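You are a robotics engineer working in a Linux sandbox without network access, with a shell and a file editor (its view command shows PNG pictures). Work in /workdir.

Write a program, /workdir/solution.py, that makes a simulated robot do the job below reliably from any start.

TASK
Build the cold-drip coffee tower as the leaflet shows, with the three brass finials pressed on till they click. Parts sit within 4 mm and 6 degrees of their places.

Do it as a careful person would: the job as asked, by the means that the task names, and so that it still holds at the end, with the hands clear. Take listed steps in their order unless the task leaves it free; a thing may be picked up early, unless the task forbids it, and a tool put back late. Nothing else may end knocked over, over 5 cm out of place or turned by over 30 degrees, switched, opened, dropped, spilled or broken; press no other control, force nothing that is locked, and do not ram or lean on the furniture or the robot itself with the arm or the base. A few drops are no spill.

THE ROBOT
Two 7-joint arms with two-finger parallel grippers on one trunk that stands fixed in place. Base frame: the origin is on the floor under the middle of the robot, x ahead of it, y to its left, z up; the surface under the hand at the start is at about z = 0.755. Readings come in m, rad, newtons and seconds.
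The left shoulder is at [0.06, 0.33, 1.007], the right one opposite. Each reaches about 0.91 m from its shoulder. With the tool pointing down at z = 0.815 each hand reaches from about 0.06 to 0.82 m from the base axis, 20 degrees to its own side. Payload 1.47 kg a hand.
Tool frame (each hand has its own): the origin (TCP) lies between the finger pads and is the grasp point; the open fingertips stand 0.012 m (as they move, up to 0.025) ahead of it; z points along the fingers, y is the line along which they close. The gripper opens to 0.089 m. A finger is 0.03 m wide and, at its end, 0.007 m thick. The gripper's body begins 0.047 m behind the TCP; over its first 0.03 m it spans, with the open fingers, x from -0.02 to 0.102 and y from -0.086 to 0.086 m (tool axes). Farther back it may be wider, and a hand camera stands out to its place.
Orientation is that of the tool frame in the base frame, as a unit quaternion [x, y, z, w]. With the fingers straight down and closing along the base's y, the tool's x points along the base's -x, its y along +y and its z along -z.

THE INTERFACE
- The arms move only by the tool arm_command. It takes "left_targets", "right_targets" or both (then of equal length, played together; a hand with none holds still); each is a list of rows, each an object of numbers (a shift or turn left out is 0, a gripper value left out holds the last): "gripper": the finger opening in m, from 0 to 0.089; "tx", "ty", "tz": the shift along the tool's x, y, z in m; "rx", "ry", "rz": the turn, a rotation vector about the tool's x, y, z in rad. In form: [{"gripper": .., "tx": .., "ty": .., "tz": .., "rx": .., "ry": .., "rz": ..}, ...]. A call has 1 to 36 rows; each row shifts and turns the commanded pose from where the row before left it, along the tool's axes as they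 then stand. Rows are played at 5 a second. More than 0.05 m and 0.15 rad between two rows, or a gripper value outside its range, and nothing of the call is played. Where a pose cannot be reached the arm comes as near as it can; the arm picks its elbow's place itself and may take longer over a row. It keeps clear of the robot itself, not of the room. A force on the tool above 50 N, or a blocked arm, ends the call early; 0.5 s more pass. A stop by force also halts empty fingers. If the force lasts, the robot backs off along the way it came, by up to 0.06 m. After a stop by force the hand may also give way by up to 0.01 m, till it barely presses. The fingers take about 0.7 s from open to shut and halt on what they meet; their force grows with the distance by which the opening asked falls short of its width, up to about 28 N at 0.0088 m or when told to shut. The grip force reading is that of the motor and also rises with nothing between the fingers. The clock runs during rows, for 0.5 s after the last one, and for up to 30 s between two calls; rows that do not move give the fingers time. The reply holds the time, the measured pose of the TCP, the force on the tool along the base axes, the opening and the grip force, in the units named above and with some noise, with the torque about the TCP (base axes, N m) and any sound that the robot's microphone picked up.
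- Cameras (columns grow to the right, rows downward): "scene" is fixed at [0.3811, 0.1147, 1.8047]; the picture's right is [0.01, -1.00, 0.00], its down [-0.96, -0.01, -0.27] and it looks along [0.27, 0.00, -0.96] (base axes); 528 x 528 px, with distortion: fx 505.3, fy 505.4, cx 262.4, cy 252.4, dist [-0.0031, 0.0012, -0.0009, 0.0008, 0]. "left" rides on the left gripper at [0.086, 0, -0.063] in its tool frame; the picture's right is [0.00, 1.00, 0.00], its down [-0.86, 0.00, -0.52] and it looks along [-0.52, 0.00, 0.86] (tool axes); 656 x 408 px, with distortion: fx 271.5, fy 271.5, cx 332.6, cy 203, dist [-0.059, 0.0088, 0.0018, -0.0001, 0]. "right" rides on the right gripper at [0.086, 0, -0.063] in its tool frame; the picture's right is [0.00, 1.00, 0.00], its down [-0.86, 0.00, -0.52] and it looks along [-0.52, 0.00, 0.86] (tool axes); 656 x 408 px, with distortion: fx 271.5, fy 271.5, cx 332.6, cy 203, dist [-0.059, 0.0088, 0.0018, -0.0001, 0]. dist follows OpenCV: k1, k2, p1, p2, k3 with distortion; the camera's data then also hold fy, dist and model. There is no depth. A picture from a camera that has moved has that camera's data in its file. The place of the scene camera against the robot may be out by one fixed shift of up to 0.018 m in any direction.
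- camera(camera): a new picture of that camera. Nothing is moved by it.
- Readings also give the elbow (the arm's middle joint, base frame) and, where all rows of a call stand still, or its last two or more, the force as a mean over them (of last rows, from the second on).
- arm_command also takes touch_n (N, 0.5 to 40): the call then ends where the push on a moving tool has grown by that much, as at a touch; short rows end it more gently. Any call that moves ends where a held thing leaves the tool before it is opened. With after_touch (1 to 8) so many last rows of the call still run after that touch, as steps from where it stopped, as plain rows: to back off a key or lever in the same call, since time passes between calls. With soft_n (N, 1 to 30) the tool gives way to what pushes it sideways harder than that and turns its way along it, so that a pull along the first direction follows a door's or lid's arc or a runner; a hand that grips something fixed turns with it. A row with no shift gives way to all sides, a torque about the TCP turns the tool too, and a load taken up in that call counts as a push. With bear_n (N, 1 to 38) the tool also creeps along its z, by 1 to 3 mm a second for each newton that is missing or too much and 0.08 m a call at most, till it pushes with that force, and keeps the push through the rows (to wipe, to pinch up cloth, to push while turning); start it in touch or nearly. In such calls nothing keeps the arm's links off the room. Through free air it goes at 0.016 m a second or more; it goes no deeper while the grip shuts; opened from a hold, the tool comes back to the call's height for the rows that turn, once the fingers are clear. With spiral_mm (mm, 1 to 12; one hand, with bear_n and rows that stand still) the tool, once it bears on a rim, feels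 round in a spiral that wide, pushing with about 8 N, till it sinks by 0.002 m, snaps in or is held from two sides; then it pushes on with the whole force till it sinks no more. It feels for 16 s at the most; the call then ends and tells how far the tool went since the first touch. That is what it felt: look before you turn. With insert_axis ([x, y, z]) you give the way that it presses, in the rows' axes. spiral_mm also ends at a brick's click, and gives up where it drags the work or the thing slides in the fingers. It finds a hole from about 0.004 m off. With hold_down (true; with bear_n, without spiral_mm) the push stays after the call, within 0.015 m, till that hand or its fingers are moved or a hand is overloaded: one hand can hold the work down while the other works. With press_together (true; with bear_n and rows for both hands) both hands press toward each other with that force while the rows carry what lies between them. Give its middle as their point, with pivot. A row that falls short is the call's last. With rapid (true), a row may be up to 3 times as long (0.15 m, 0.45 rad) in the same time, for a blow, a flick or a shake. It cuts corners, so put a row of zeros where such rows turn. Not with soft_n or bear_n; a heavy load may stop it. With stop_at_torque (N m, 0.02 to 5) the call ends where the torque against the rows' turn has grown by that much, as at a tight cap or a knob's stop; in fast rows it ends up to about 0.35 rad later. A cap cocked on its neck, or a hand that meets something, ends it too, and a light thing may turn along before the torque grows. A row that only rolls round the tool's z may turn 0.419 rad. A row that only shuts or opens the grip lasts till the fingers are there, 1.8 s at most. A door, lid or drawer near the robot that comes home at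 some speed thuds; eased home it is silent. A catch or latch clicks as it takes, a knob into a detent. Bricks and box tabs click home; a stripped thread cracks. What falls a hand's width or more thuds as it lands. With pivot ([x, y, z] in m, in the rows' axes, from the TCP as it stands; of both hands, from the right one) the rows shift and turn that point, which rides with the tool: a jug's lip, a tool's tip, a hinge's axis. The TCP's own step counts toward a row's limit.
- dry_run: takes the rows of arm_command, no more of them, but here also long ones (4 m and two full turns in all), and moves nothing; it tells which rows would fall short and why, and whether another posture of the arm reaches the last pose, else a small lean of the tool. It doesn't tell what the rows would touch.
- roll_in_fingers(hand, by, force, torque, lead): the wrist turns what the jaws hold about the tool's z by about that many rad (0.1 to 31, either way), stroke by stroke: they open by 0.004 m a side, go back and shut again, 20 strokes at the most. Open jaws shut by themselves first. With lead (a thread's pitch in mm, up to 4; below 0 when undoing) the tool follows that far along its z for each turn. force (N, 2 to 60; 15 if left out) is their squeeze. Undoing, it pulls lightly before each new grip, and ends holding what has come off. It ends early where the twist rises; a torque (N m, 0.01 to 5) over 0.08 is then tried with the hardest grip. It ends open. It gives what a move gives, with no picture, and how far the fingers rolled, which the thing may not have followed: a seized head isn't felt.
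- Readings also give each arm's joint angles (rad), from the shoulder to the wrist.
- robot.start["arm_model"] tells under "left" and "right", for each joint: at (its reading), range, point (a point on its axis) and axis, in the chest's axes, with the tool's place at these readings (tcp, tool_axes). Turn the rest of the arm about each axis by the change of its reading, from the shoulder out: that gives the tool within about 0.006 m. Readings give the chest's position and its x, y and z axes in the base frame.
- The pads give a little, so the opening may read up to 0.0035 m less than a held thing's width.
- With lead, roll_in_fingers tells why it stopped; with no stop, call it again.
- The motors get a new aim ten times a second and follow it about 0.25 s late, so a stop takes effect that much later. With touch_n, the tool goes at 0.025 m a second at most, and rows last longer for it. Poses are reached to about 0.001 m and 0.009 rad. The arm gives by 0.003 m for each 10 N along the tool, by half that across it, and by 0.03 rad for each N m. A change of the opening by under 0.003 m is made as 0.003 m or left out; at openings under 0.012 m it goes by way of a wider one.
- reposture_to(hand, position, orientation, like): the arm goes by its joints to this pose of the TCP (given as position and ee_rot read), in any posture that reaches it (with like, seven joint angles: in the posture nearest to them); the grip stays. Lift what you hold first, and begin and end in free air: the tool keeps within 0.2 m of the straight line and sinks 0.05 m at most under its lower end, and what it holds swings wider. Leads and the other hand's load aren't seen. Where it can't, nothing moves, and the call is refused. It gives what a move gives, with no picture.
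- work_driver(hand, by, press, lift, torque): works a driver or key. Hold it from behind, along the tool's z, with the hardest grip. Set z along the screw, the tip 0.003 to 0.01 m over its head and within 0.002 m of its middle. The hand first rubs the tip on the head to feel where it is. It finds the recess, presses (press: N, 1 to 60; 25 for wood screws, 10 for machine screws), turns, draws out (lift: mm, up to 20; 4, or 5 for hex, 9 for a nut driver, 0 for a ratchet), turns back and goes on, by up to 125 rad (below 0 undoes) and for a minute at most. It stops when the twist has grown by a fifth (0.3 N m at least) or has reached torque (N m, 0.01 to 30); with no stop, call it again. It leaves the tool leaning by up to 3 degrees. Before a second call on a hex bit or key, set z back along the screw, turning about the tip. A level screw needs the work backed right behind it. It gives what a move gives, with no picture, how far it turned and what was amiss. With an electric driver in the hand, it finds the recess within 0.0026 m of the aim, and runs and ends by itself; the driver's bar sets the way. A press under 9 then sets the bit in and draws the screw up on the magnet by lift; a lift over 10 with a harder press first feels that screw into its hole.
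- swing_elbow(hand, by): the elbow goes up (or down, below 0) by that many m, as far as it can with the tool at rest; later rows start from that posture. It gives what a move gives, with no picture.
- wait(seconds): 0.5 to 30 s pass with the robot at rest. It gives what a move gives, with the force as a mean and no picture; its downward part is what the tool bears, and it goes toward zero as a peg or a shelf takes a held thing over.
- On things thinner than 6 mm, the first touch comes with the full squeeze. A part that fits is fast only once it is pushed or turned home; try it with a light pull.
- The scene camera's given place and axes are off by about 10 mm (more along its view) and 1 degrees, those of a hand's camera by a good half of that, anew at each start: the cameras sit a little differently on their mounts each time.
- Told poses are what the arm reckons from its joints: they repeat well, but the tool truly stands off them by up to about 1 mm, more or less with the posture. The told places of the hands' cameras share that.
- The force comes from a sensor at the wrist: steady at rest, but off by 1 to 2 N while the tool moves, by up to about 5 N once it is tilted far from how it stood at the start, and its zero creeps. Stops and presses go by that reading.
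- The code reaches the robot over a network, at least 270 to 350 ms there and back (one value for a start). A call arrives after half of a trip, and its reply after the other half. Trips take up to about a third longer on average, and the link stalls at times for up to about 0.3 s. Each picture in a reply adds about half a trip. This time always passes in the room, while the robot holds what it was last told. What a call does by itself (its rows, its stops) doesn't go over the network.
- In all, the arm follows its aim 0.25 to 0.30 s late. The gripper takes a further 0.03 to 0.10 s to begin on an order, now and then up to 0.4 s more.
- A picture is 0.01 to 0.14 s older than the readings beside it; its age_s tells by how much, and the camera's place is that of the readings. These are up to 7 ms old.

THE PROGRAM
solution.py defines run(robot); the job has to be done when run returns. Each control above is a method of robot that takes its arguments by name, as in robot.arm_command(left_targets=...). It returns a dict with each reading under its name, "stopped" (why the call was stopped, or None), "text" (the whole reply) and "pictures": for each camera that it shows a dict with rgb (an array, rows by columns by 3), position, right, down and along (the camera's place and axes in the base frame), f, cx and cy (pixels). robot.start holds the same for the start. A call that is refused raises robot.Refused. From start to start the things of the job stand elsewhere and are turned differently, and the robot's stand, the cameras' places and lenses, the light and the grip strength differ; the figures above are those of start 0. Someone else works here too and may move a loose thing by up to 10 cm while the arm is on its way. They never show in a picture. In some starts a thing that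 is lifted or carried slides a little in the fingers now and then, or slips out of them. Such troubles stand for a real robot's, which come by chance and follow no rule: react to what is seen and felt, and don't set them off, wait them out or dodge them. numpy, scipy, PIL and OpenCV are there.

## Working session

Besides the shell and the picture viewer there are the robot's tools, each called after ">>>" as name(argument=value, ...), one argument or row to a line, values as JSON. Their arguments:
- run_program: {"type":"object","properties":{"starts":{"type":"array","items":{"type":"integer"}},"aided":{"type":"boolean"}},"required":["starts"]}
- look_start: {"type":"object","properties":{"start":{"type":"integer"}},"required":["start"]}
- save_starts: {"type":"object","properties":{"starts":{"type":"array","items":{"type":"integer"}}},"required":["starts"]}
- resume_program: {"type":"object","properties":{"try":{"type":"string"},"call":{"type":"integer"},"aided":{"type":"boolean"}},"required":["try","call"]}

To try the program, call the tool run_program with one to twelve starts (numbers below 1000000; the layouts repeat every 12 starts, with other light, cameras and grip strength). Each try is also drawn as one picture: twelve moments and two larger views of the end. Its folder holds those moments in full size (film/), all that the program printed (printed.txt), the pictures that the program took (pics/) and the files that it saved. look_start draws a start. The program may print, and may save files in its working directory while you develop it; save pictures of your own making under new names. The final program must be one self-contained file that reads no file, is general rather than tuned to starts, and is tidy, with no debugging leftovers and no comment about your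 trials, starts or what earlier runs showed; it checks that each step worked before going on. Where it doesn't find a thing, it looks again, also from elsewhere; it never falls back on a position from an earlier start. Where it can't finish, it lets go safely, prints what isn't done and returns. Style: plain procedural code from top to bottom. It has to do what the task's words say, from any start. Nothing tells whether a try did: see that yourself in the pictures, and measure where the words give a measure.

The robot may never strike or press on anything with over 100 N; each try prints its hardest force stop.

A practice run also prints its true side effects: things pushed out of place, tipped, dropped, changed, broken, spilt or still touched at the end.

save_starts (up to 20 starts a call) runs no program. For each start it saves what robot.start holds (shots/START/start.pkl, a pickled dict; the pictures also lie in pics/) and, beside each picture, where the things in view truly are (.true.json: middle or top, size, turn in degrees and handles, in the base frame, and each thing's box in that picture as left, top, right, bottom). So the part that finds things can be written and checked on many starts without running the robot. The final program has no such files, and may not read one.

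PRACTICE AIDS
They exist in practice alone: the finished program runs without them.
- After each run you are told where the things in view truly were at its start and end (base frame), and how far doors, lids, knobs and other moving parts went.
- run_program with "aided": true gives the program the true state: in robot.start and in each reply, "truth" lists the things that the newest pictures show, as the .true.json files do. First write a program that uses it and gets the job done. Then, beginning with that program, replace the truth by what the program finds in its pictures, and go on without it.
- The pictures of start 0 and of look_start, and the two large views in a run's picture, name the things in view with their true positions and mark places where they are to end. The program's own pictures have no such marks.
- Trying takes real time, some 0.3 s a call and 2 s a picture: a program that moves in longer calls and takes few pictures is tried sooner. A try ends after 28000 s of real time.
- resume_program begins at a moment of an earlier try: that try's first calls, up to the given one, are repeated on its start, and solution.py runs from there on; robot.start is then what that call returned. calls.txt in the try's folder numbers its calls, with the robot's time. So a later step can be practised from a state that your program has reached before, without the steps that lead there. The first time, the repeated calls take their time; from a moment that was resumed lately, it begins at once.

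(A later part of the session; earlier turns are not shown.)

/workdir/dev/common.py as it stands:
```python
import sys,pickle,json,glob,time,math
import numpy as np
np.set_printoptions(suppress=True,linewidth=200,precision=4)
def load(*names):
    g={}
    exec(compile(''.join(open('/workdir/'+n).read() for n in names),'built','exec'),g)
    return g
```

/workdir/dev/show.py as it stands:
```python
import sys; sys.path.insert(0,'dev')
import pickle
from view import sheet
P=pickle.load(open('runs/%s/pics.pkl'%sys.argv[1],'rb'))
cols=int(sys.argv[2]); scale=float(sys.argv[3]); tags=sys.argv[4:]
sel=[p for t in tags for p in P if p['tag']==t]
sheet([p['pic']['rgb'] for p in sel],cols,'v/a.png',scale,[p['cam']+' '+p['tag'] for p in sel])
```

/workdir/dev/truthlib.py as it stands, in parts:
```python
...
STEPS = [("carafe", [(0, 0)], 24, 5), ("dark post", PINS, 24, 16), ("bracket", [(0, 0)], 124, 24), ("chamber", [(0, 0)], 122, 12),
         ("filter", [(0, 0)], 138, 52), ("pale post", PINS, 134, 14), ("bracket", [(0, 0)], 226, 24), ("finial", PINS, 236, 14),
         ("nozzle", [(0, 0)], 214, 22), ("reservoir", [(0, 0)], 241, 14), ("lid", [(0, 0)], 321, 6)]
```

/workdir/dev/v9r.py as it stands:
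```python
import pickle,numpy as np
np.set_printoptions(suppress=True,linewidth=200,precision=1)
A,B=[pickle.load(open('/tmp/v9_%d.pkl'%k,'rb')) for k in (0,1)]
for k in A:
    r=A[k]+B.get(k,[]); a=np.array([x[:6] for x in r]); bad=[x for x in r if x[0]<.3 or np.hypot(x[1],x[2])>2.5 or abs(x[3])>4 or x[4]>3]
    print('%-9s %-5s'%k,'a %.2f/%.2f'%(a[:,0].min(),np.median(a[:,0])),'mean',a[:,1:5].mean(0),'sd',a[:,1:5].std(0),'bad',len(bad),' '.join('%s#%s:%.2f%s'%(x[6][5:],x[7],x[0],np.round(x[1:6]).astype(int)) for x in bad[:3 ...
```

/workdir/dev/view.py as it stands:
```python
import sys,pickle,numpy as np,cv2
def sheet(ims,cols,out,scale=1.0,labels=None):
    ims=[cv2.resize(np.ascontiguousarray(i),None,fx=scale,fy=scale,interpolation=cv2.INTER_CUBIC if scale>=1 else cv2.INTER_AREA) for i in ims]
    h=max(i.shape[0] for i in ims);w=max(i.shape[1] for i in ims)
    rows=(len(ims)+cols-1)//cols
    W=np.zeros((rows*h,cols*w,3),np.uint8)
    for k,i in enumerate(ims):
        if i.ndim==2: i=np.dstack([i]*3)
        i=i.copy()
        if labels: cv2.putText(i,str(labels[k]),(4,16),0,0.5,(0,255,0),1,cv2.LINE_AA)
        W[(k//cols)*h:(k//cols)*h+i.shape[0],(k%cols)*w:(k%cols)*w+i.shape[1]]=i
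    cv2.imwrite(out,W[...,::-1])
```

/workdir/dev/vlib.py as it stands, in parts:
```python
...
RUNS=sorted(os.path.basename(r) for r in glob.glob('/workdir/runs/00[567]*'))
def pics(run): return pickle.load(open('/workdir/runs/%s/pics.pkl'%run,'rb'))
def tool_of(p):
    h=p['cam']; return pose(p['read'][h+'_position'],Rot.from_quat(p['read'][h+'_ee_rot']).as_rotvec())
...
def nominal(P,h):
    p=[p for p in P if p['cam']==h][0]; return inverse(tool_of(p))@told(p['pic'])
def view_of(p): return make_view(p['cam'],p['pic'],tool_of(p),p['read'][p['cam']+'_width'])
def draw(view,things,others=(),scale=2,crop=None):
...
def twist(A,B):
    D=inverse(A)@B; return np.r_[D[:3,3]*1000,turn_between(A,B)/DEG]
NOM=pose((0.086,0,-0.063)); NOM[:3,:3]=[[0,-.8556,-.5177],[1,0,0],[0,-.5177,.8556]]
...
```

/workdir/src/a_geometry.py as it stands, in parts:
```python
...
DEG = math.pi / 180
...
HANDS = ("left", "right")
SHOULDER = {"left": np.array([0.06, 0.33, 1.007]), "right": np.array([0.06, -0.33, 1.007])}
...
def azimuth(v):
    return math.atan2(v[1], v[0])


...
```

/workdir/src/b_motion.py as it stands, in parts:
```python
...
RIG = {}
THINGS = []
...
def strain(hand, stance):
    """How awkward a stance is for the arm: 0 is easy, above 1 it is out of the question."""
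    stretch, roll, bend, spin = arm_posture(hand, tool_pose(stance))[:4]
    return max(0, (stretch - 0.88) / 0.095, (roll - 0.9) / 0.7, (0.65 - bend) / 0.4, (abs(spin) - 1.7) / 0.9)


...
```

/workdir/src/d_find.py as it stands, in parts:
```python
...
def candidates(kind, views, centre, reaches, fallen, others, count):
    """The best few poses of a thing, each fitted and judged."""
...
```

```bash
cd /workdir; ls runs/007_start3; tail -n 30 runs/007_start3/calls.txt | cut -c1-200 | head -10; cd dev; python - <<'E'
from vlib import *
for run in ('007_start3','007_start15','005_start2'):
    P=pics(run)
    for p in P:
        if 'lost' in p['tag'] or p['tag']=='end':
            print(run,p['tag'],p['cam'],[(t['name'],t['centre'],t['tilt']) for t in p['truth'] if ('finial' in t['name'] and '3' in run) or ('pale' in t['name'] and '15' in run) or ('bracket' in t['name'] and '005' in run)])
E
```

```text
calls.txt
film
film.png
pics
pics.pkl
printed.txt
solution.py
244 515.5 s camera
245 517.4 s arm_command
246 517.7 s camera
247 521.0 s arm_command
248 521.3 s camera
249 521.9 s camera
250 529.8 s arm_command
251 530.1 s camera
252 534.3 s arm_command
253 534.7 s camera
007_start3 13 lost right [('brass finial', [0.675, -0.026, 1.004], 0)]
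007_start3 13 lost right [('brass finial', [0.675, -0.026, 1.004], 0)]
007_start3 13 lost scene [('brass finial', [0.675, -0.026, 1.004], 0)]
007_start3 13 lost right [('brass finial', [0.675, -0.026, 1.004], 0)]
007_start3 13 lost right [('brass finial', [0.675, -0.026, 1.004], 0)]
007_start3 13 lost scene [('brass finial', [0.675, -0.026, 1.004], 0)]
007_start3 13 lost right [('brass finial', [0.675, -0.026, 1.004], 0)]
007_start3 13 lost right [('brass finial', [0.675, -0.026, 1.004], 0)]
007_start3 13 lost scene [('brass finial', [0.675, -0.026, 1.004], 0)]
007_start3 13 lost right [('brass finial', [0.675, -0.026, 1.004], 0)]
007_start3 13 lost right [('brass finial', [0.675, -0.026, 1.004], 0)]
007_start3 13 lost scene [('brass finial', [0.675, -0.026, 1.004], 0)]
007_start3 13 lost right [('brass finial', [0.675, -0.026, 1.004], 0)]
007_start3 13 lost right [('brass finial', [0.675, -0.026, 1.004], 0)]
007_start3 13 lost scene [('brass finial', [0.675, -0.026, 1.004], 0)]
007_start15 10 lost left [('pale post', [0.685, 0.316, 0.818], 0), ('pale post', [0.574, 0.023, 0.947], 0), ('pale post', [0.676, -0.026, 0.947], 0)]
007_start15 10 lost left [('pale post', [0.685, 0.316, 0.818], 0), ('pale post', [0.574, 0.023, 0.947], 0), ('pale post', [0.676, -0.026, 0.947], 0)]
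007_start15 10 lost scene [('pale post', [0.685, 0.316, 0.818], 0), ('pale post', [0.574, 0.023, 0.947], 0), ('pale post', [0.676, -0.026, 0.947], 0)]
005_start2 lost scene [('tower bracket', [0.614, 0.399, 0.765], 0), ('tower bracket', [0.599, 0.021, 0.884], 0)]
```

```bash
cd /workdir; python dev/show.py 007_start3 3 1.0 "13 lifted" "13 hover" >/dev/null; sed -n '268,277p' runs/007_start3/printed.txt | cut -c1-150; python - <<'E'
import pickle
P=pickle.load(open('/workdir/runs/007_start3/pics.pkl','rb'))
import sys; sys.path.insert(0,'/workdir/dev')
from view import sheet
sel=[p for p in P if p['tag'].startswith('13') and p['cam']!='scene']
print([(i,p['tag']) for i,p in enumerate(sel)])
sel=[sel[i] for i in (2,3,4,6,8,9,10,12,13)]
sheet([p['pic']['rgb'] for p in sel],3,'/workdir/v/a.png',0.9,[p['tag'] for p in sel])
E
```

```text
== 13 finial right cost 1.06 tilt 6 headings 28 34 [ 0.582 -0.345  0.76 ] [0.5747 0.0229 0.991 ]
 507.4 above     right [ 0.5803 -0.3462  0.8586] err [-0.  -0.3 -0.4] [-0.002  0.    -0.001] F [-0.8, 0.1, 0.2] M [-0.01, -0.14, 0.0] w 0.0389 0.2 q [
   no truth
 511.5 down      right [ 0.5818 -0.3464  0.8026] err [ 1.5 -0.5 13.6] [-0.004 -0.    -0.001] F [-0.6, 0.2, 0.4] M [-0.02, -0.13, 0.01] w 0.0389 0.0 q 
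   no truth
 513.5 shut      right [ 0.5813 -0.3469  0.8049] err [ 1.  -1.  15.9] [-0.004  0.002 -0.001] F [-0.6, -0.8, 3.1] M [-0.07, -0.08, 0.02] w 0.0079 0.0 q
 515.2 lifted    right [ 0.58   -0.3455  0.8134]  F [-0.7, 0.3, -0.1] M [-0.03, -0.13, 0.0] w 0.0079 0.0 q [0.19, 0.34, -0.24, 2.12, 0.23, 0.61, -0.71
   truth (array([ 93., 319., 231.]), 0)
LOST time: 515.2
left_position: [0.4505, 0.4508, 1.0498]
[(0, '13 above'), (1, '13 down'), (2, '13 lifted'), (3, '13 hover'), (4, '13 lost'), (5, '13 lost'), (6, '13 above'), (7, '13 down'), (8, '13 lifted'), (9, '13 hover'), (10, '13 lost'), (11, '13 lost'), (12, '13 above'), (13, '13 down'), (14, '13 lifted'), (15, '13 lost'), (16, '13 lost'), (17, '13 above'), (18, '13 down'), (19, '13 lifted'), (20, '13 lost'), (21, '13 lost'), (22, '13 above'), (23, '13 down'), (24, '13 lifted'), (25, '13 lost'), (26, '13 lost')]
```

View /workdir/v/a.png

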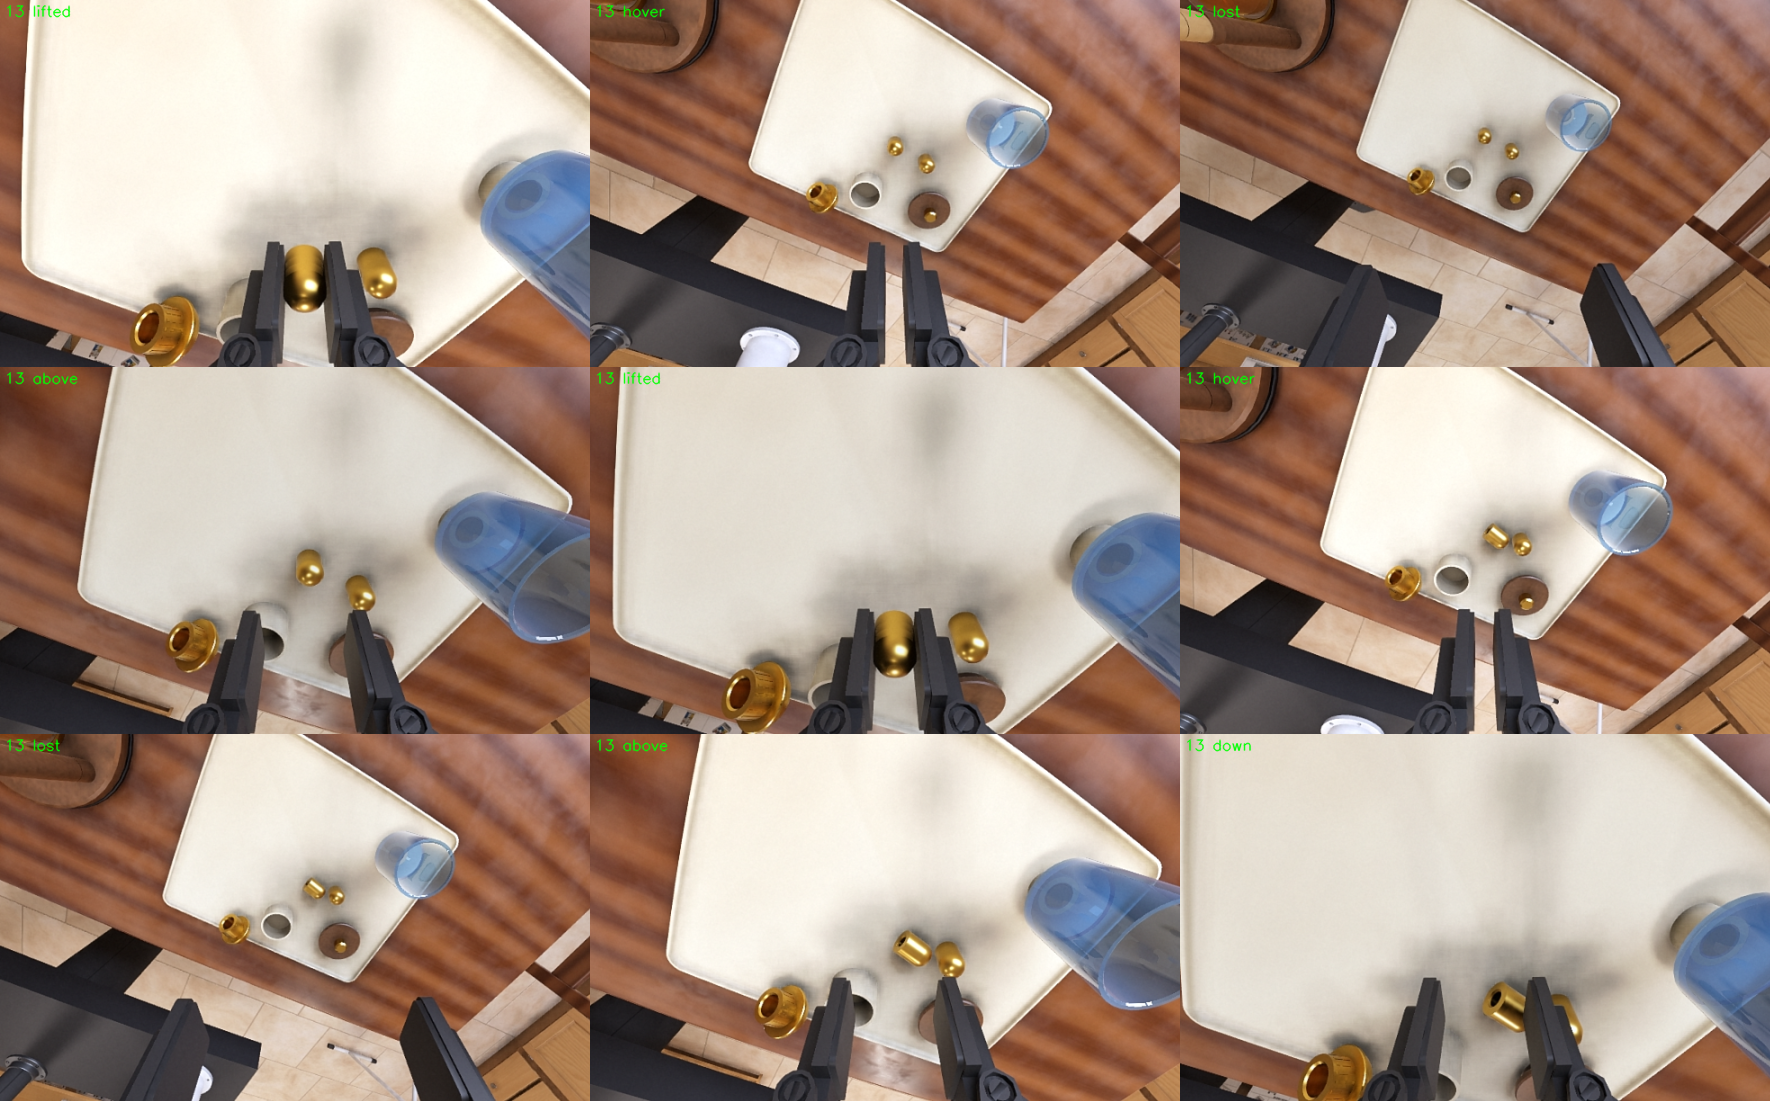

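```bash
cd /workdir/dev; cat > t5.py <<'E'
from vlib import *
s=pickle.load(open('/workdir/shots/0/start.pkl','rb'))
for j in s['arm_model']['left']['joints'] if 'joints' in s['arm_model']['left'] else s['arm_model']['left']: print(j)
for name,p in dict(near=(.5,.3,.78),mid=(.62,.3,.78),far=(.75,.3,.78),ctr=(.5,0,.78),cross=(.6,-.2,.78),base=(.62,0.05,.86),mid2=(.62,.05,.96),top=(.62,.05,1.0),topfar=(.72,.0,1.04)).items():
    out=azimuth(np.array(p)-SHOULDER['left']); print(name)
    for t in (-30,-15,45,60,70,80,90):
        print('  %3d'%t,' '.join('%4.1f'%min(9.9,strain('left',np.array([*p,out+h*DEG,t*DEG]))) for h in range(-180,181,20)))
E
python t5.py; grep -h -o "'heard': '[a-z ,]*'" ../runs/00[567]*/printed.txt | sort | uniq -c; python v9r.py | cut -c1-220
```

```text
at
range
point
axis
slides
tcp
tool_axes
near
  -30  2.5  1.4  0.8  0.3  0.0  0.0  0.0  0.0  0.0  0.0  0.0  0.0  0.0  0.0  0.0  0.3  0.8  1.4  2.5
  -15  1.6  1.2  0.9  0.5  0.2  0.0  0.0  0.0  0.0  0.0  0.0  0.0  0.0  0.0  0.2  0.5  0.9  1.2  1.6
   45  1.6  1.4  1.2  1.1  1.0  0.9  0.9  1.3  2.2  3.2  2.2  1.3  0.9  0.9  1.0  1.1  1.2  1.4  1.6
   60  1.6  1.4  1.2  1.1  1.1  1.1  1.1  1.5  2.3  3.2  2.3  1.5  1.1  1.1  1.1  1.1  1.2  1.4  1.6
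   70  1.6  1.3  1.2  1.1  1.1  1.2  1.3  1.5  2.3  3.2  2.3  1.5  1.3  1.2  1.1  1.1  1.2  1.3  1.6
   80  1.8  1.6  1.1  1.1  1.1  1.2  1.4  1.5  2.2  3.2  2.2  1.5  1.4  1.2  1.1  1.1  1.1  1.6  1.8
   90  2.2  1.9  1.3  1.1  1.1  1.3  1.4  1.6  2.1  3.2  2.1  1.6  1.4  1.3  1.1  1.1  1.3  1.9  2.2
mid
  -30  2.0  1.3  0.7  0.1  0.0  0.0  0.0  0.3  0.7  0.8  0.7  0.3  0.0  0.0  0.0  0.1  0.7  1.3  2.0
  -15  1.6  0.9  0.5  0.2  0.0  0.0  0.0  0.0  0.0  0.0  0.0  0.0  0.0  0.0  0.0  0.2  0.5  0.9  1.6
   45  1.8  1.6  1.2  0.9  0.8  0.7  0.7  1.1  1.9  3.2  1.9  1.1  0.7  0.7  0.8  0.9  1.2  1.6  1.8
   60  2.7  2.5  2.0  1.1  0.8  0.8  0.9  1.5  2.3  3.2  2.3  1.5  0.9  0.8  0.8  1.1  2.0  2.5  2.7
   70  3.2  3.0  2.4  1.5  0.8  0.9  1.0  1.6  2.4  3.2  2.4  1.6  1.0  0.9  0.8  1.5  2.4  3.0  3.2
   80  3.7  3.5  2.8  1.8  0.8  1.0  1.1  1.6  2.4  3.2  2.4  1.6  1.1  1.0  0.8  1.8  2.8  3.5  3.7
   90  4.1  3.8  3.1  2.1  1.0  1.0  1.2  1.6  2.4  3.2  2.4  1.6  1.2  1.0  1.0  2.1  3.1  3.8  4.1
far
  -30  1.6  1.0  0.4  0.0  0.6  1.2  1.9  2.4  2.8  2.9  2.8  2.4  1.9  1.2  0.6  0.0  0.4  1.0  1.6
  -15  1.6  1.1  0.6  0.3  0.6  0.9  1.3  1.6  1.7  1.8  1.7  1.6  1.3  0.9  0.6  0.3  0.6  1.1  1.6
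   45  3.9  3.7  3.3  2.5  1.6  0.7  0.3  0.7  1.2  2.5  1.2  0.7  0.3  0.7  1.6  2.5  3.3  3.7  3.9
   60  4.8  4.6  4.0  3.1  2.0  0.9  0.7  1.3  2.1  3.2  2.1  1.3  0.7  0.9  2.0  3.1  4.0  4.6  4.8
   70  5.3  5.1  4.4  3.5  2.3  1.0  0.9  1.5  2.3  3.2  2.3  1.5  0.9  1.0  2.3  3.5  4.4  5.1  5.3
   80  5.8  5.5  4.8  3.8  2.5  1.2  1.0  1.6  2.4  3.2  2.4  1.6  1.0  1.2  2.5  3.8  4.8  5.5  5.8
   90  6.1  5.9  5.1  4.0  2.7  1.4  1.2  1.7  2.4  3.2  2.4  1.7  1.2  1.4  2.7  4.0  5.1  5.9  6.1
ctr
  -30  2.1  1.3  0.7  0.1  0.0  0.0  0.0  0.2  0.5  0.6  0.5  0.2  0.0  0.0  0.0  0.1  0.7  1.3  2.1
  -15  1.6  0.9  0.5  0.2  0.0  0.0  0.0  0.0  0.0  0.0  0.0  0.0  0.0  0.0  0.0  0.2  0.5  0.9  1.6
   45  1.6  1.5  1.1  0.9  0.8  0.7  0.7  1.1  1.9  3.2  1.9  1.1  0.7  0.7  0.8  0.9  1.1  1.5  1.6
   60  2.5  2.3  1.8  1.0  0.9  0.9  0.9  1.5  2.3  3.2  2.3  1.5  0.9  0.9  0.9  1.0  1.8  2.3  2.5
   70  3.1  2.8  2.2  1.3  0.9  0.9  1.1  1.6  2.4  3.2  2.4  1.6  1.1  0.9  0.9  1.3  2.2  2.8  3.1
   80  3.5  3.3  2.6  1.7  0.9  1.0  1.2  1.6  2.4  3.2  2.4  1.6  1.2  1.0  0.9  1.7  2.6  3.3  3.5
   90  3.9  3.6  3.0  2.0  0.8  1.0  1.2  1.6  2.3  3.2  2.3  1.6  1.2  1.0  0.8  2.0  3.0  3.6  3.9
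cross
  -30  1.6  0.8  0.5  1.0  1.6  2.3  3.0  3.5  3.8  4.0  3.8  3.5  3.0  2.3  1.6  1.0  0.5  0.8  1.6
  -15  1.6  1.1  1.0  1.3  1.6  2.0  2.3  2.6  2.8  2.9  2.8  2.6  2.3  2.0  1.6  1.3  1.0  1.1  1.6
   45  5.0  4.8  4.3  3.6  2.6  1.7  0.8  0.4  1.0  2.1  1.0  0.4  0.8  1.7  2.6  3.6  4.3  4.8  5.0
   60  5.9  5.7  5.1  4.1  3.0  1.8  0.8  1.1  1.8  3.2  1.8  1.1  0.8  1.8  3.0  4.1  5.1  5.7  5.9
   70  6.4  6.2  5.5  4.5  3.3  1.9  0.8  1.4  2.2  3.2  2.2  1.4  0.8  1.9  3.3  4.5  5.5  6.2  6.4
   80  6.8  6.6  5.8  4.8  3.5  2.1  1.0  1.6  2.3  3.2  2.3  1.6  1.0  2.1  3.5  4.8  5.8  6.6  6.8
   90  8.2  6.9  6.1  5.0  3.7  2.3  1.2  1.7  2.4  3.2  2.4  1.7  1.2  2.3  3.7  5.0  6.1  6.9  8.2
base
  -30  1.6  0.9  0.3  0.0  0.0  0.3  1.0  1.5  1.8  2.0  1.8  1.5  1.0  0.3  0.0  0.0  0.3  0.9  1.6
  -15  1.6  1.1  0.6  0.1  0.0  0.0  0.4  0.7  0.8  0.9  0.8  0.7  0.4  0.0  0.0  0.1  0.6  1.1  1.6
   45  2.9  2.8  2.3  1.5  0.7  0.4  0.3  0.6  1.1  2.4  1.1  0.6  0.3  0.4  0.7  1.5  2.3  2.8  2.9
   60  3.8  3.6  3.0  2.1  1.0  0.6  0.6  1.2  2.0  3.2  2.0  1.2  0.6  0.6  1.0  2.1  3.0  3.6  3.8
   70  4.2  4.0  3.3  2.3  1.2  0.7  0.8  1.4  2.2  3.2  2.2  1.4  0.8  0.7  1.2  2.3  3.3  4.0  4.2
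   80  4.6  4.4  3.6  2.6  1.3  0.7  1.0  1.6  2.3  3.2  2.3  1.6  1.0  0.7  1.3  2.6  3.6  4.4  4.6
   90  8.3  4.6  3.9  2.8  1.5  0.7  1.1  1.7  2.4  3.2  2.4  1.7  1.1  0.7  1.5  2.8  3.9  4.6  8.3
mid2
  -30  1.6  0.8  0.3  0.0  0.0  0.7  1.3  1.8  2.2  2.3  2.2  1.8  1.3  0.7  0.0  0.0  0.3  0.8  1.6
  -15  1.6  1.1  0.6  0.2  0.1  0.4  0.8  1.1  1.2  1.3  1.2  1.1  0.8  0.4  0.1  0.2  0.6  1.1  1.6
   45  3.2  3.0  2.5  1.8  0.9  0.3  0.1  0.2  1.0  1.8  1.0  0.2  0.1  0.3  0.9  1.8  2.5  3.0  3.2
   60  4.0  3.7  3.1  2.2  1.1  0.4  0.5  0.9  1.5  2.9  1.5  0.9  0.5  0.4  1.1  2.2  3.1  3.7  4.0
   70  4.4  4.1  3.4  2.4  1.2  0.5  0.7  1.2  2.0  3.2  2.0  1.2  0.7  0.5  1.2  2.4  3.4  4.1  4.4
   80  8.3  4.4  3.6  2.5  1.2  0.6  0.9  1.5  2.2  3.2  2.2  1.5  0.9  0.6  1.2  2.5  3.6  4.4  8.3
   90  8.6  4.5  3.7  2.6  1.3  0.7  1.1  1.6  2.4  3.2  2.4  1.6  1.1  0.7  1.3  2.6  3.7  4.5  8.6
top
  -30  1.6  0.9  0.4  0.0  0.2  0.9  1.5  2.0  2.4  2.5  2.4  2.0  1.5  0.9  0.2  0.0  0.4  0.9  1.6
  -15  1.6  1.1  0.7  0.3  0.3  0.7  1.0  1.3  1.5  1.5  1.5  1.3  1.0  0.7  0.3  0.3  0.7  1.1  1.6
   45  3.4  3.2  2.7  1.9  1.0  0.2  0.0  0.1  0.8  1.5  0.8  0.1  0.0  0.2  1.0  1.9  2.7  3.2  3.4
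   60  4.1  3.9  3.2  2.3  1.2  0.3  0.4  0.8  1.3  2.6  1.3  0.8  0.4  0.3  1.2  2.3  3.2  3.9  4.1
   70  4.5  4.2  3.5  2.4  1.2  0.4  0.7  1.1  1.9  3.2  1.9  1.1  0.7  0.4  1.2  2.4  3.5  4.2  4.5
   80  8.4  4.4  3.6  2.6  1.3  0.6  0.9  1.4  2.2  3.2  2.2  1.4  0.9  0.6  1.3  2.6  3.6  4.4  8.4
   90  8.7  4.5  3.7  2.6  1.3  0.8  1.1  1.6  2.3  3.2  2.3  1.6  1.1  0.8  1.3  2.6  3.7  4.5  8.7
topfar
  -30  1.6  1.0  0.8  1.3  2.0  2.7  3.4  4.0  4.3  4.4  4.3  4.0  3.4  2.7  2.0  1.3  0.8  1.0  1.6
  -15  1.6  1.4  1.6  1.8  2.2  2.6  2.9  3.2  3.4  3.5  3.4  3.2  2.9  2.6  2.2  1.8  1.6  1.4  1.6
   45  5.3  5.1  4.6  3.8  2.9  1.8  0.9  0.2  0.4  0.9  0.4  0.2  0.9  1.8  2.9  3.8  4.6  5.1  5.3
   60  6.0  5.8  5.1  4.1  2.9  1.7  0.6  0.5  0.8  2.0  0.8  0.5  0.6  1.7  2.9  4.1  5.1  5.8  6.0
   70  6.4  6.1  5.3  4.3  3.0  1.6  0.6  0.9  1.4  2.7  1.4  0.9  0.6  1.6  3.0  4.3  5.3  6.1  6.4
   80  8.5  6.3  5.4  4.3  3.0  1.5  0.9  1.3  1.9  3.2  1.9  1.3  0.9  1.5  3.0  4.3  5.4  6.3  8.5
   90  8.8  6.3  5.5  4.3  3.0  1.5  1.1  1.6  2.2  3.2  2.2  1.6  1.1  1.5  3.0  4.3  5.5  6.3  8.8
     28 'heard': 'snap'
      1 'heard': 'thud'
carafe    above a 0.53/0.66 mean [ 0.4 -0.  -0.   0. ] sd [0.4 0.5 0.1 0. ] bad 0 
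carafe    down  a 0.52/0.62 mean [ 0.4 -0.1 -0.2  0. ] sd [0.7 0.5 0.1 0. ] bad 0 
carafe    hover a 0.51/0.71 mean [ 0.  -0.  -0.2  0.5] sd [0.4 0.6 0.8 0.3] bad 0 
carafe    touch a 0.51/0.73 mean [ 0.2  0.1 -0.2  0.6] sd [0.5 0.6 0.9 0.3] bad 0 
carafe    after a 0.48/0.60 mean [0.1 0.1 0.7 0.6] sd [0.5 0.5 0.6 0.3] bad 0 
dark post above a 0.55/0.69 mean [-0.5 -0.2 -0.   0. ] sd [0.4 0.5 0.  0. ] bad 0 
dark post down  a 0.59/0.74 mean [-0.8 -0.3 -0.1  0. ] sd [0.4 0.5 0.1 0. ] bad 0 
dark post hover a 0.44/0.61 mean [-0.8 -0.1 -0.3  0.1] sd [0.7 0.7 1.  0.5] bad 0 
dark post touch a 0.50/0.61 mean [-0.7 -0.2 -0.3  0.2] sd [0.5 0.6 0.7 0.6] bad 0 
dark post after a 0.45/0.61 mean [-0.3 -0.1  0.3  0.3] sd [0.6 0.6 0.5 0.1] bad 0 
bracket   above a 0.51/0.59 mean [-0.1 -0.  -0.1  0. ] sd [0.8 0.7 0.  0. ] bad 0 
bracket   down  a 0.46/0.55 mean [-0.3 -0.1 -0.2  0. ] sd [0.7 0.5 0.1 0. ] bad 0 
bracket   hover a 0.52/0.59 mean [-0.4 -0.2 -1.3  0.2] sd [0.4 0.6 0.6 0.2] bad 0 
bracket   touch a 0.50/0.57 mean [-0.3 -0.4 -1.4  0.2] sd [0.5 0.7 0.5 0.1] bad 0 
bracket   after a 0.51/0.60 mean [-0.2 -0.1 -1.6  0.3] sd [0.5 0.6 0.4 0.2] bad 0 
chamber   above a 0.49/0.64 mean [-0.  -0.  -0.1  0. ] sd [0.5 0.5 0.  0. ] bad 0 
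chamber   down  a 0.53/0.59 mean [-0.2 -0.1 -0.1  0. ] sd [0.5 0.5 0.1 0. ] bad 0 
chamber   hover a 0.30/0.67 mean [-0.2 -0.1  0.1  0. ] sd [0.5 0.6 0.7 0.5] bad 0 
chamber   touch a 0.30/0.69 mean [-0.3 -0.1  0.1  0.1] sd [0.5 0.6 0.5 0.5] bad 0 
chamber   after a 0.44/0.73 mean [-0.2 -0.1  0.   0.2] sd [0.5 0.5 0.6 0.2] bad 0 
filter    above a 0.66/0.74 mean [-0.2 -0.   0.   0. ] sd [0.3 0.3 0.  0. ] bad 0 
filter    down  a 0.69/0.78 mean [-0.2  0.   0.   0. ] sd [0.2 0.4 0.1 0. ] bad 0 
filter    hover a 0.38/0.59 mean [-0.4  0.  -2.5  0.1] sd [0.5 0.6 2.9 0.7] bad 4 10#7:0.62[-1  0 -7  1  0] 6#7:0.60[-1  0 -8  1  1] 1#7:0.56[-1  0 -4  0  1]
filter    touch a 0.45/0.54 mean [-1.2 -0.1 -4.   0.5] sd [0.6 0.6 2.2 0.4] bad 6 10#7:0.60[-2  0 -8  1  0] 6#7:0.59[-2  0 -7  1  1] 1#7:0.52[-1  0 -5  1  0]
filter    after a 0.43/0.64 mean [ 0.1 -0.3  1.   0.8] sd [0.6 0.5 0.7 0.4] bad 0 
pale post above a 0.29/0.63 mean [-0.4 -0.  -0.   0. ] sd [0.5 0.6 0.  0. ] bad 1 0#8:0.29[0 0 0 0 0]
pale post down  a 0.33/0.67 mean [-0.6 -0.1 -0.1  0. ] sd [0.5 0.6 0.1 0. ] bad 0 
pale post hover a 0.21/0.59 mean [-0.5 -0.  -0.2  0.1] sd [0.5 0.6 1.  0.5] bad 2 1#8:0.21[-1  0 -2  0  1] 15#8:0.28[ 0  0 -1 -1  1]
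pale post touch a 0.29/0.59 mean [-0.7 -0.1 -0.5  0.2] sd [0.6 0.6 1.2 0.5] bad 3 1#8:0.29[-2  1 -2  0  2] 1#10:0.47[-1  1 -5  2  1] 5#9:0.42[-3  0 -4  1  1]
pale post after a 0.41/0.66 mean [-0.2 -0.   0.7  0.2] sd [0.4 0.7 0.6 0.1] bad 0 
finial    above a 0.04/0.50 mean [-0.6 -0.   0.   0. ] sd [1.8 1.  0.  0. ] bad 4 3#13:0.60[-1 -5  0  0 -1] 3#13:0.04[ 2  0  0  0 -1] 3#13:0.13[-10   1   0   0  -1]
finial    down  a 0.01/0.58 mean [-0.5 -0.2  0.   0. ] sd [0.7 1.1 0.1 0. ] bad 5 3#12:0.01[ 0 -4  0  0 -1] 3#13:0.64[-1 -5  0  0 -1] 3#13:0.05[-1  0  0  0 -1]
finial    hover a 0.45/0.57 mean [0.1 0.  2.  0.8] sd [0.6 0.5 0.9 0.6] bad 0 
finial    touch a 0.43/0.59 mean [0.2 0.  2.  0.9] sd [0.6 0.4 1.  0.6] bad 1 8#12:0.50[1 1 4 1 1]
finial    after a 0.38/0.52 mean [ 0.2 -0.1  0.6  0.4] sd [0.6 0.5 1.  0.2] bad 0 
nozzle    above a 0.58/0.71 mean [-0.2  0.1  0.   0. ] sd [0.4 0.7 0.  0. ] bad 0 
nozzle    down  a 0.52/0.64 mean [-0.2  0.2  0.1  0. ] sd [0.5 0.8 0.  0. ] bad 0 
nozzle    hover a 0.49/0.59 mean [ 0.5 -0.   2.3 -0.6] sd [0.5 0.3 0.8 0.9] bad 0 
nozzle    touch a 0.47/0.56 mean [ 0.3 -0.1  2.   0.2] sd [0.5 0.5 0.6 0.8] bad 0 
nozzle    after a 0.50/0.62 mean [ 0.1 -0.1  0.5  0.3] sd [0.8 0.6 1.8 0.2] bad 0 
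reservoir above a 0.68/0.74 mean [-0.2  0.1 -0.1  0. ] sd [0.3 0.5 0.1 0. ] bad 0 
reservoir down  a 0.63/0.68 mean [-0.4  0.1 -0.1  0. ] sd [0.4 0.5 0.1 0. ] bad 0 
reservoir hover a 0.44/0.61 mean [-0.3 -0.1  0.1  0.1] sd [0.4 0.8 1.3 0.3] bad 0 
reservoir touch a 0.41/0.57 mean [-0.3  0.1 -0.1  0. ] sd [0.4 0.9 1.6 0.3] bad 1 1#16:0.41[-1 -1 -4  0  2]
reservoir after a 0.46/0.60 mean [-0.3  0.1 -0.4  0.2] sd [0.3 0.7 0.5 0.3] bad 0 
lid       above a 0.71/0.78 mean [-0.2  0.   0.1  0. ] sd [0.4 0.4 0.  0. ] bad 0 
lid       down  a 0.57/0.69 mean [-0.5  0.1 -0.1  0. ] sd [0.4 0.5 0.1 0. ] bad 0 
lid       hover a 0.28/0.47 mean [-0.4 -0.1 -0.6  1.1] sd [0.4 0.8 1.2 0.4] bad 1 0#17:0.28[ 0  1 -3  1  2]
lid       touch a 0.29/0.45 mean [-0.7 -0.  -1.3  1. ] sd [0.3 0.8 1.2 0.3] bad 1 0#17:0.29[-1  1 -4  1  2]
lid       after a 0.40/0.53 mean [-0.3  0.2 -0.4  0.3] sd [0.7 0.7 1.3 0.2] bad 0 
```

```bash
cd /workdir/dev; cat > v10.py <<'E'
from vlib import *
s=pickle.load(open('/workdir/shots/0/start.pkl','rb')); print(np.round(s['arm_model']['left']['range'],2).tolist())
ims=[]
for run in RUNS[1+int(sys.argv[1])::2]:
    t0=time.time()
    P=pics(run); V=[view_of(p) for p in P[:9] if p['cam']!='scene']
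    T0,M=pickle.load(open('/tmp/sv_%s.pkl'%run,'rb'))
    for h in HANDS: RIG[h]={'mount':M[h]}
    THINGS[:]=T0; b=[t for t in T0 if t['kind']=='base'][0]['pose'][:3,3]
    s=''
    out=[]
    for kind,n in (('tray',2),('leaflet',1)):
        C=candidates(kind,V,np.array([.6 if kind=='tray' else .8,.03,0]),(150,500),False,THINGS,n+3)
        C.sort(key=lambda t:-t['agreement']); out+=C[:n]
        s+=' | '+' '.join('%.2f%s%.0f'%(c['agreement'],np.round((c['pose'][:3,3]-b)*1000).astype(int),azimuth(c['pose'][:3,0])/DEG) for c in C[:n+1])
    print(run,'%.0fs'%(time.time()-t0),s,flush=True)
    if len(ims)<6: ims+=[draw(V[k],out,THINGS,1) for k in (0,1,4)]
sheet(ims,3,'/workdir/v/%s.png'%'ab'[int(sys.argv[1])],0.95)
E
ls /tmp/sv_* | wc -l; (OMP_NUM_THREADS=1 python v10.py 0 > /tmp/o0 2>&1 & OMP_NUM_THREADS=1 python v10.py 1 > /tmp/o1 2>&1; wait); cat /tmp/o0 /tmp/o1
```

```text
16
[[-3.05, 3.05], [-2.02, 2.06], [-3.05, 3.05], [-0.05, 3.16], [-3.05, 3.05], [-1.66, 3.11], [-3.05, 3.05]]
006_start0 14s  | 0.64[ -37 -300    2]-3 0.61[-38 309   3]3 0.43[-11 309   2]0 | 0.59[119 160  -1]-0 0.59[119 181   0]-0
006_start4 14s  | 0.66[-33 298   2]-3 0.62[ -35 -294    1]0 0.42[ -5 297   2]-3 | 0.49[116  56   6]0 0.48[116  77   5]0
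007_start10 14s  | 0.65[-32 318   5]3 0.60[ -23 -290    2]-0 0.47[-39 316   0]3 | 0.69[128 113   1]-0 0.67[126  82   6]-0
007_start14 14s  | 0.68[-20 316   2]-3 0.67[ -17 -301    3]0 0.39[ -43 -302    2]0 | 0.46[137 128   5]-0 0.36[138  99   1]-0
007_start16 14s  | 0.67[ -35 -294    3]-0 0.64[-32 299   2]-3 0.41[ -3 297   2]-3 | 0.46[117  86   2]0 0.45[117  62   2]0
007_start25 12s  | 0.68[-39 280   3]3 0.65[ -37 -309    3]0 0.41[-60 279   4]3 | 0.37[ 118 -227    4]0 0.30[  92 -256    5]0
007_start6 13s  | 0.68[-13 297   2]6 0.65[  -9 -310    3]-3 0.48[-20 296   1]6 | 0.61[143 178   6]-0 0.57[146 154   1]-0
007_start8 13s  | 0.63[  15 -288    4]-0 0.60[  4 309   2]-6 0.39[ 24 306   0]-9 | 0.61[166 110   6]-0 0.50[167  32   4]0
[[-3.05, 3.05], [-2.02, 2.06], [-3.05, 3.05], [-0.05, 3.16], [-3.05, 3.05], [-1.66, 3.11], [-3.05, 3.05]]
006_start1 14s  | 0.68[-40 280   3]3 0.65[ -38 -310    4]0 0.48[-48 280   1]3 | 0.40[ 118 -226    2]0 0.38[ 118 -158    2]0
006_start5 14s  | 0.66[ -15 -272    4]0 0.63[-20 322   3]-3 0.36[ -35 -272    4]0 | 0.39[139 124   6]0 0.34[ 112 -257    7]0
007_start11 13s  | 0.65[ -14 -304    3]0 0.51[-19 287   3]6 0.38[ -14 -286    4]0 | 0.60[141 168   3]-0 0.58[142 118   0]-0
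007_start15 13s  | 0.72[-30 289   3]-6 0.63[ -21 -313    3]0 0.38[ -6 286   1]-6 | 0.48[ 136 -235    4]-0 0.44[ 135 -264    5]-0
007_start22 14s  | 0.70[-32 315   3]3 0.65[ -20 -291    3]-0 0.45[-41 315   0]3 | 0.60[129 121   0]0 0.59[129 143   0]-0
007_start3 14s  | 0.71[-30 290   2]-6 0.67[ -21 -314    2]0 0.42[-59 292   3]-6 | 0.43[138 -73   1]-0 0.37[ 138 -109    1]-0
007_start7 14s  | 0.69[ -1 279   2]0 0.66[  10 -320    3]-0 0.45[-15 280   0]-0 | 0.50[155 -74   3]0 0.43[ 146 -219    1]-6
007_start9 13s  | 0.64[-21 307   5]0 0.63[ -21 -284    3]0 0.42[ 12 307   3]0 | 0.57[134 133   2]-0 0.52[134 185   2]-0
```

View /workdir/v/a.png

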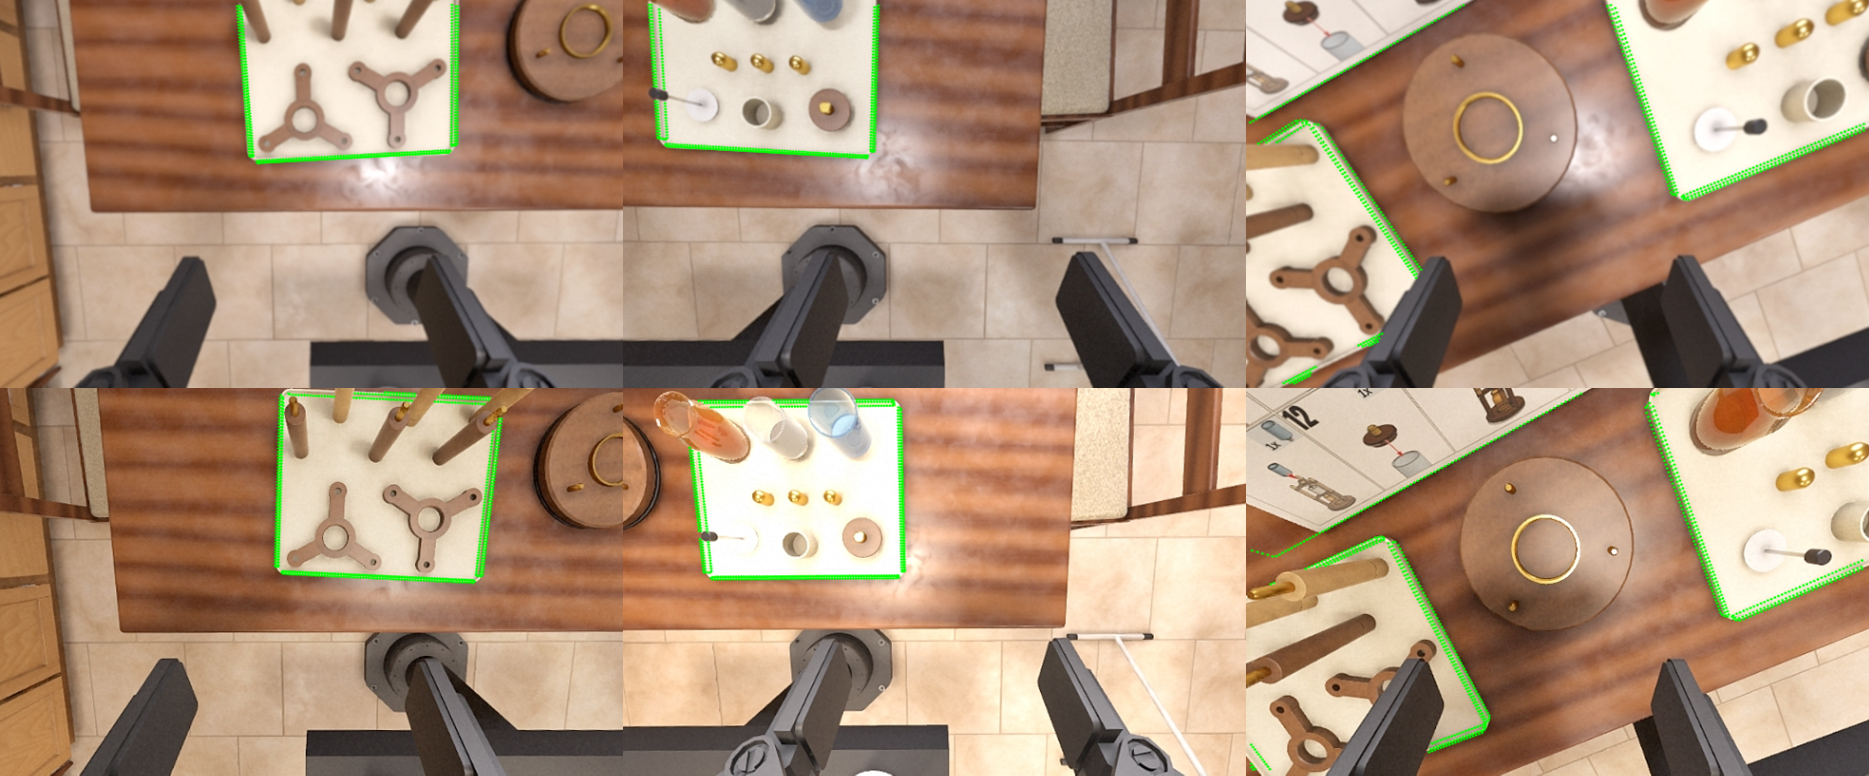

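```bash
cd /workdir/dev; cat > v11.py <<'E'
from vlib import *
KINDS=[k for k,pl,_,_ in STEPS for _ in pl]
for run in RUNS[1:4]:
    P=pics(run); print([twist(NOM,nominal(P,h)).round(2).tolist() for h in HANDS])
ims=[]
for run in ('007_start6','007_start8'):
    T0,M=pickle.load(open('/tmp/sv_%s.pkl'%run,'rb'))
    for h in HANDS: RIG[h]={'mount':M[h]}
    P=pics(run)
    for tag in ('7 hover','12 hover','15 hover','5 hover'):
        p=[p for p in P if p['tag']==tag][-1]; v=view_of(p); TH=p['things']
        part=[t for t in TH if 'grip' in t and not t.get('done')][-1]; part['pose']=tool_of(p)@part['grip']
        ims.append(draw(v,[part],TH,3 if tag!='5 hover' else 1.6,460))
sheet(ims,4,'/workdir/v/a.png',1)
E
python v11.py
```

```text
[[-0.54, 0.02, -1.2, 0.04, -0.04, 0.02], [0.88, 0.68, -0.83, 0.1, -0.01, 0.0]]
[[-0.26, -0.59, -0.99, -0.09, 0.02, -0.01], [0.92, 0.59, -0.94, -0.07, -0.03, 0.06]]
[[0.11, -0.6, -0.89, 0.02, 0.08, -0.02], [-0.6, 0.58, -0.74, 0.04, 0.01, -0.03]]
```

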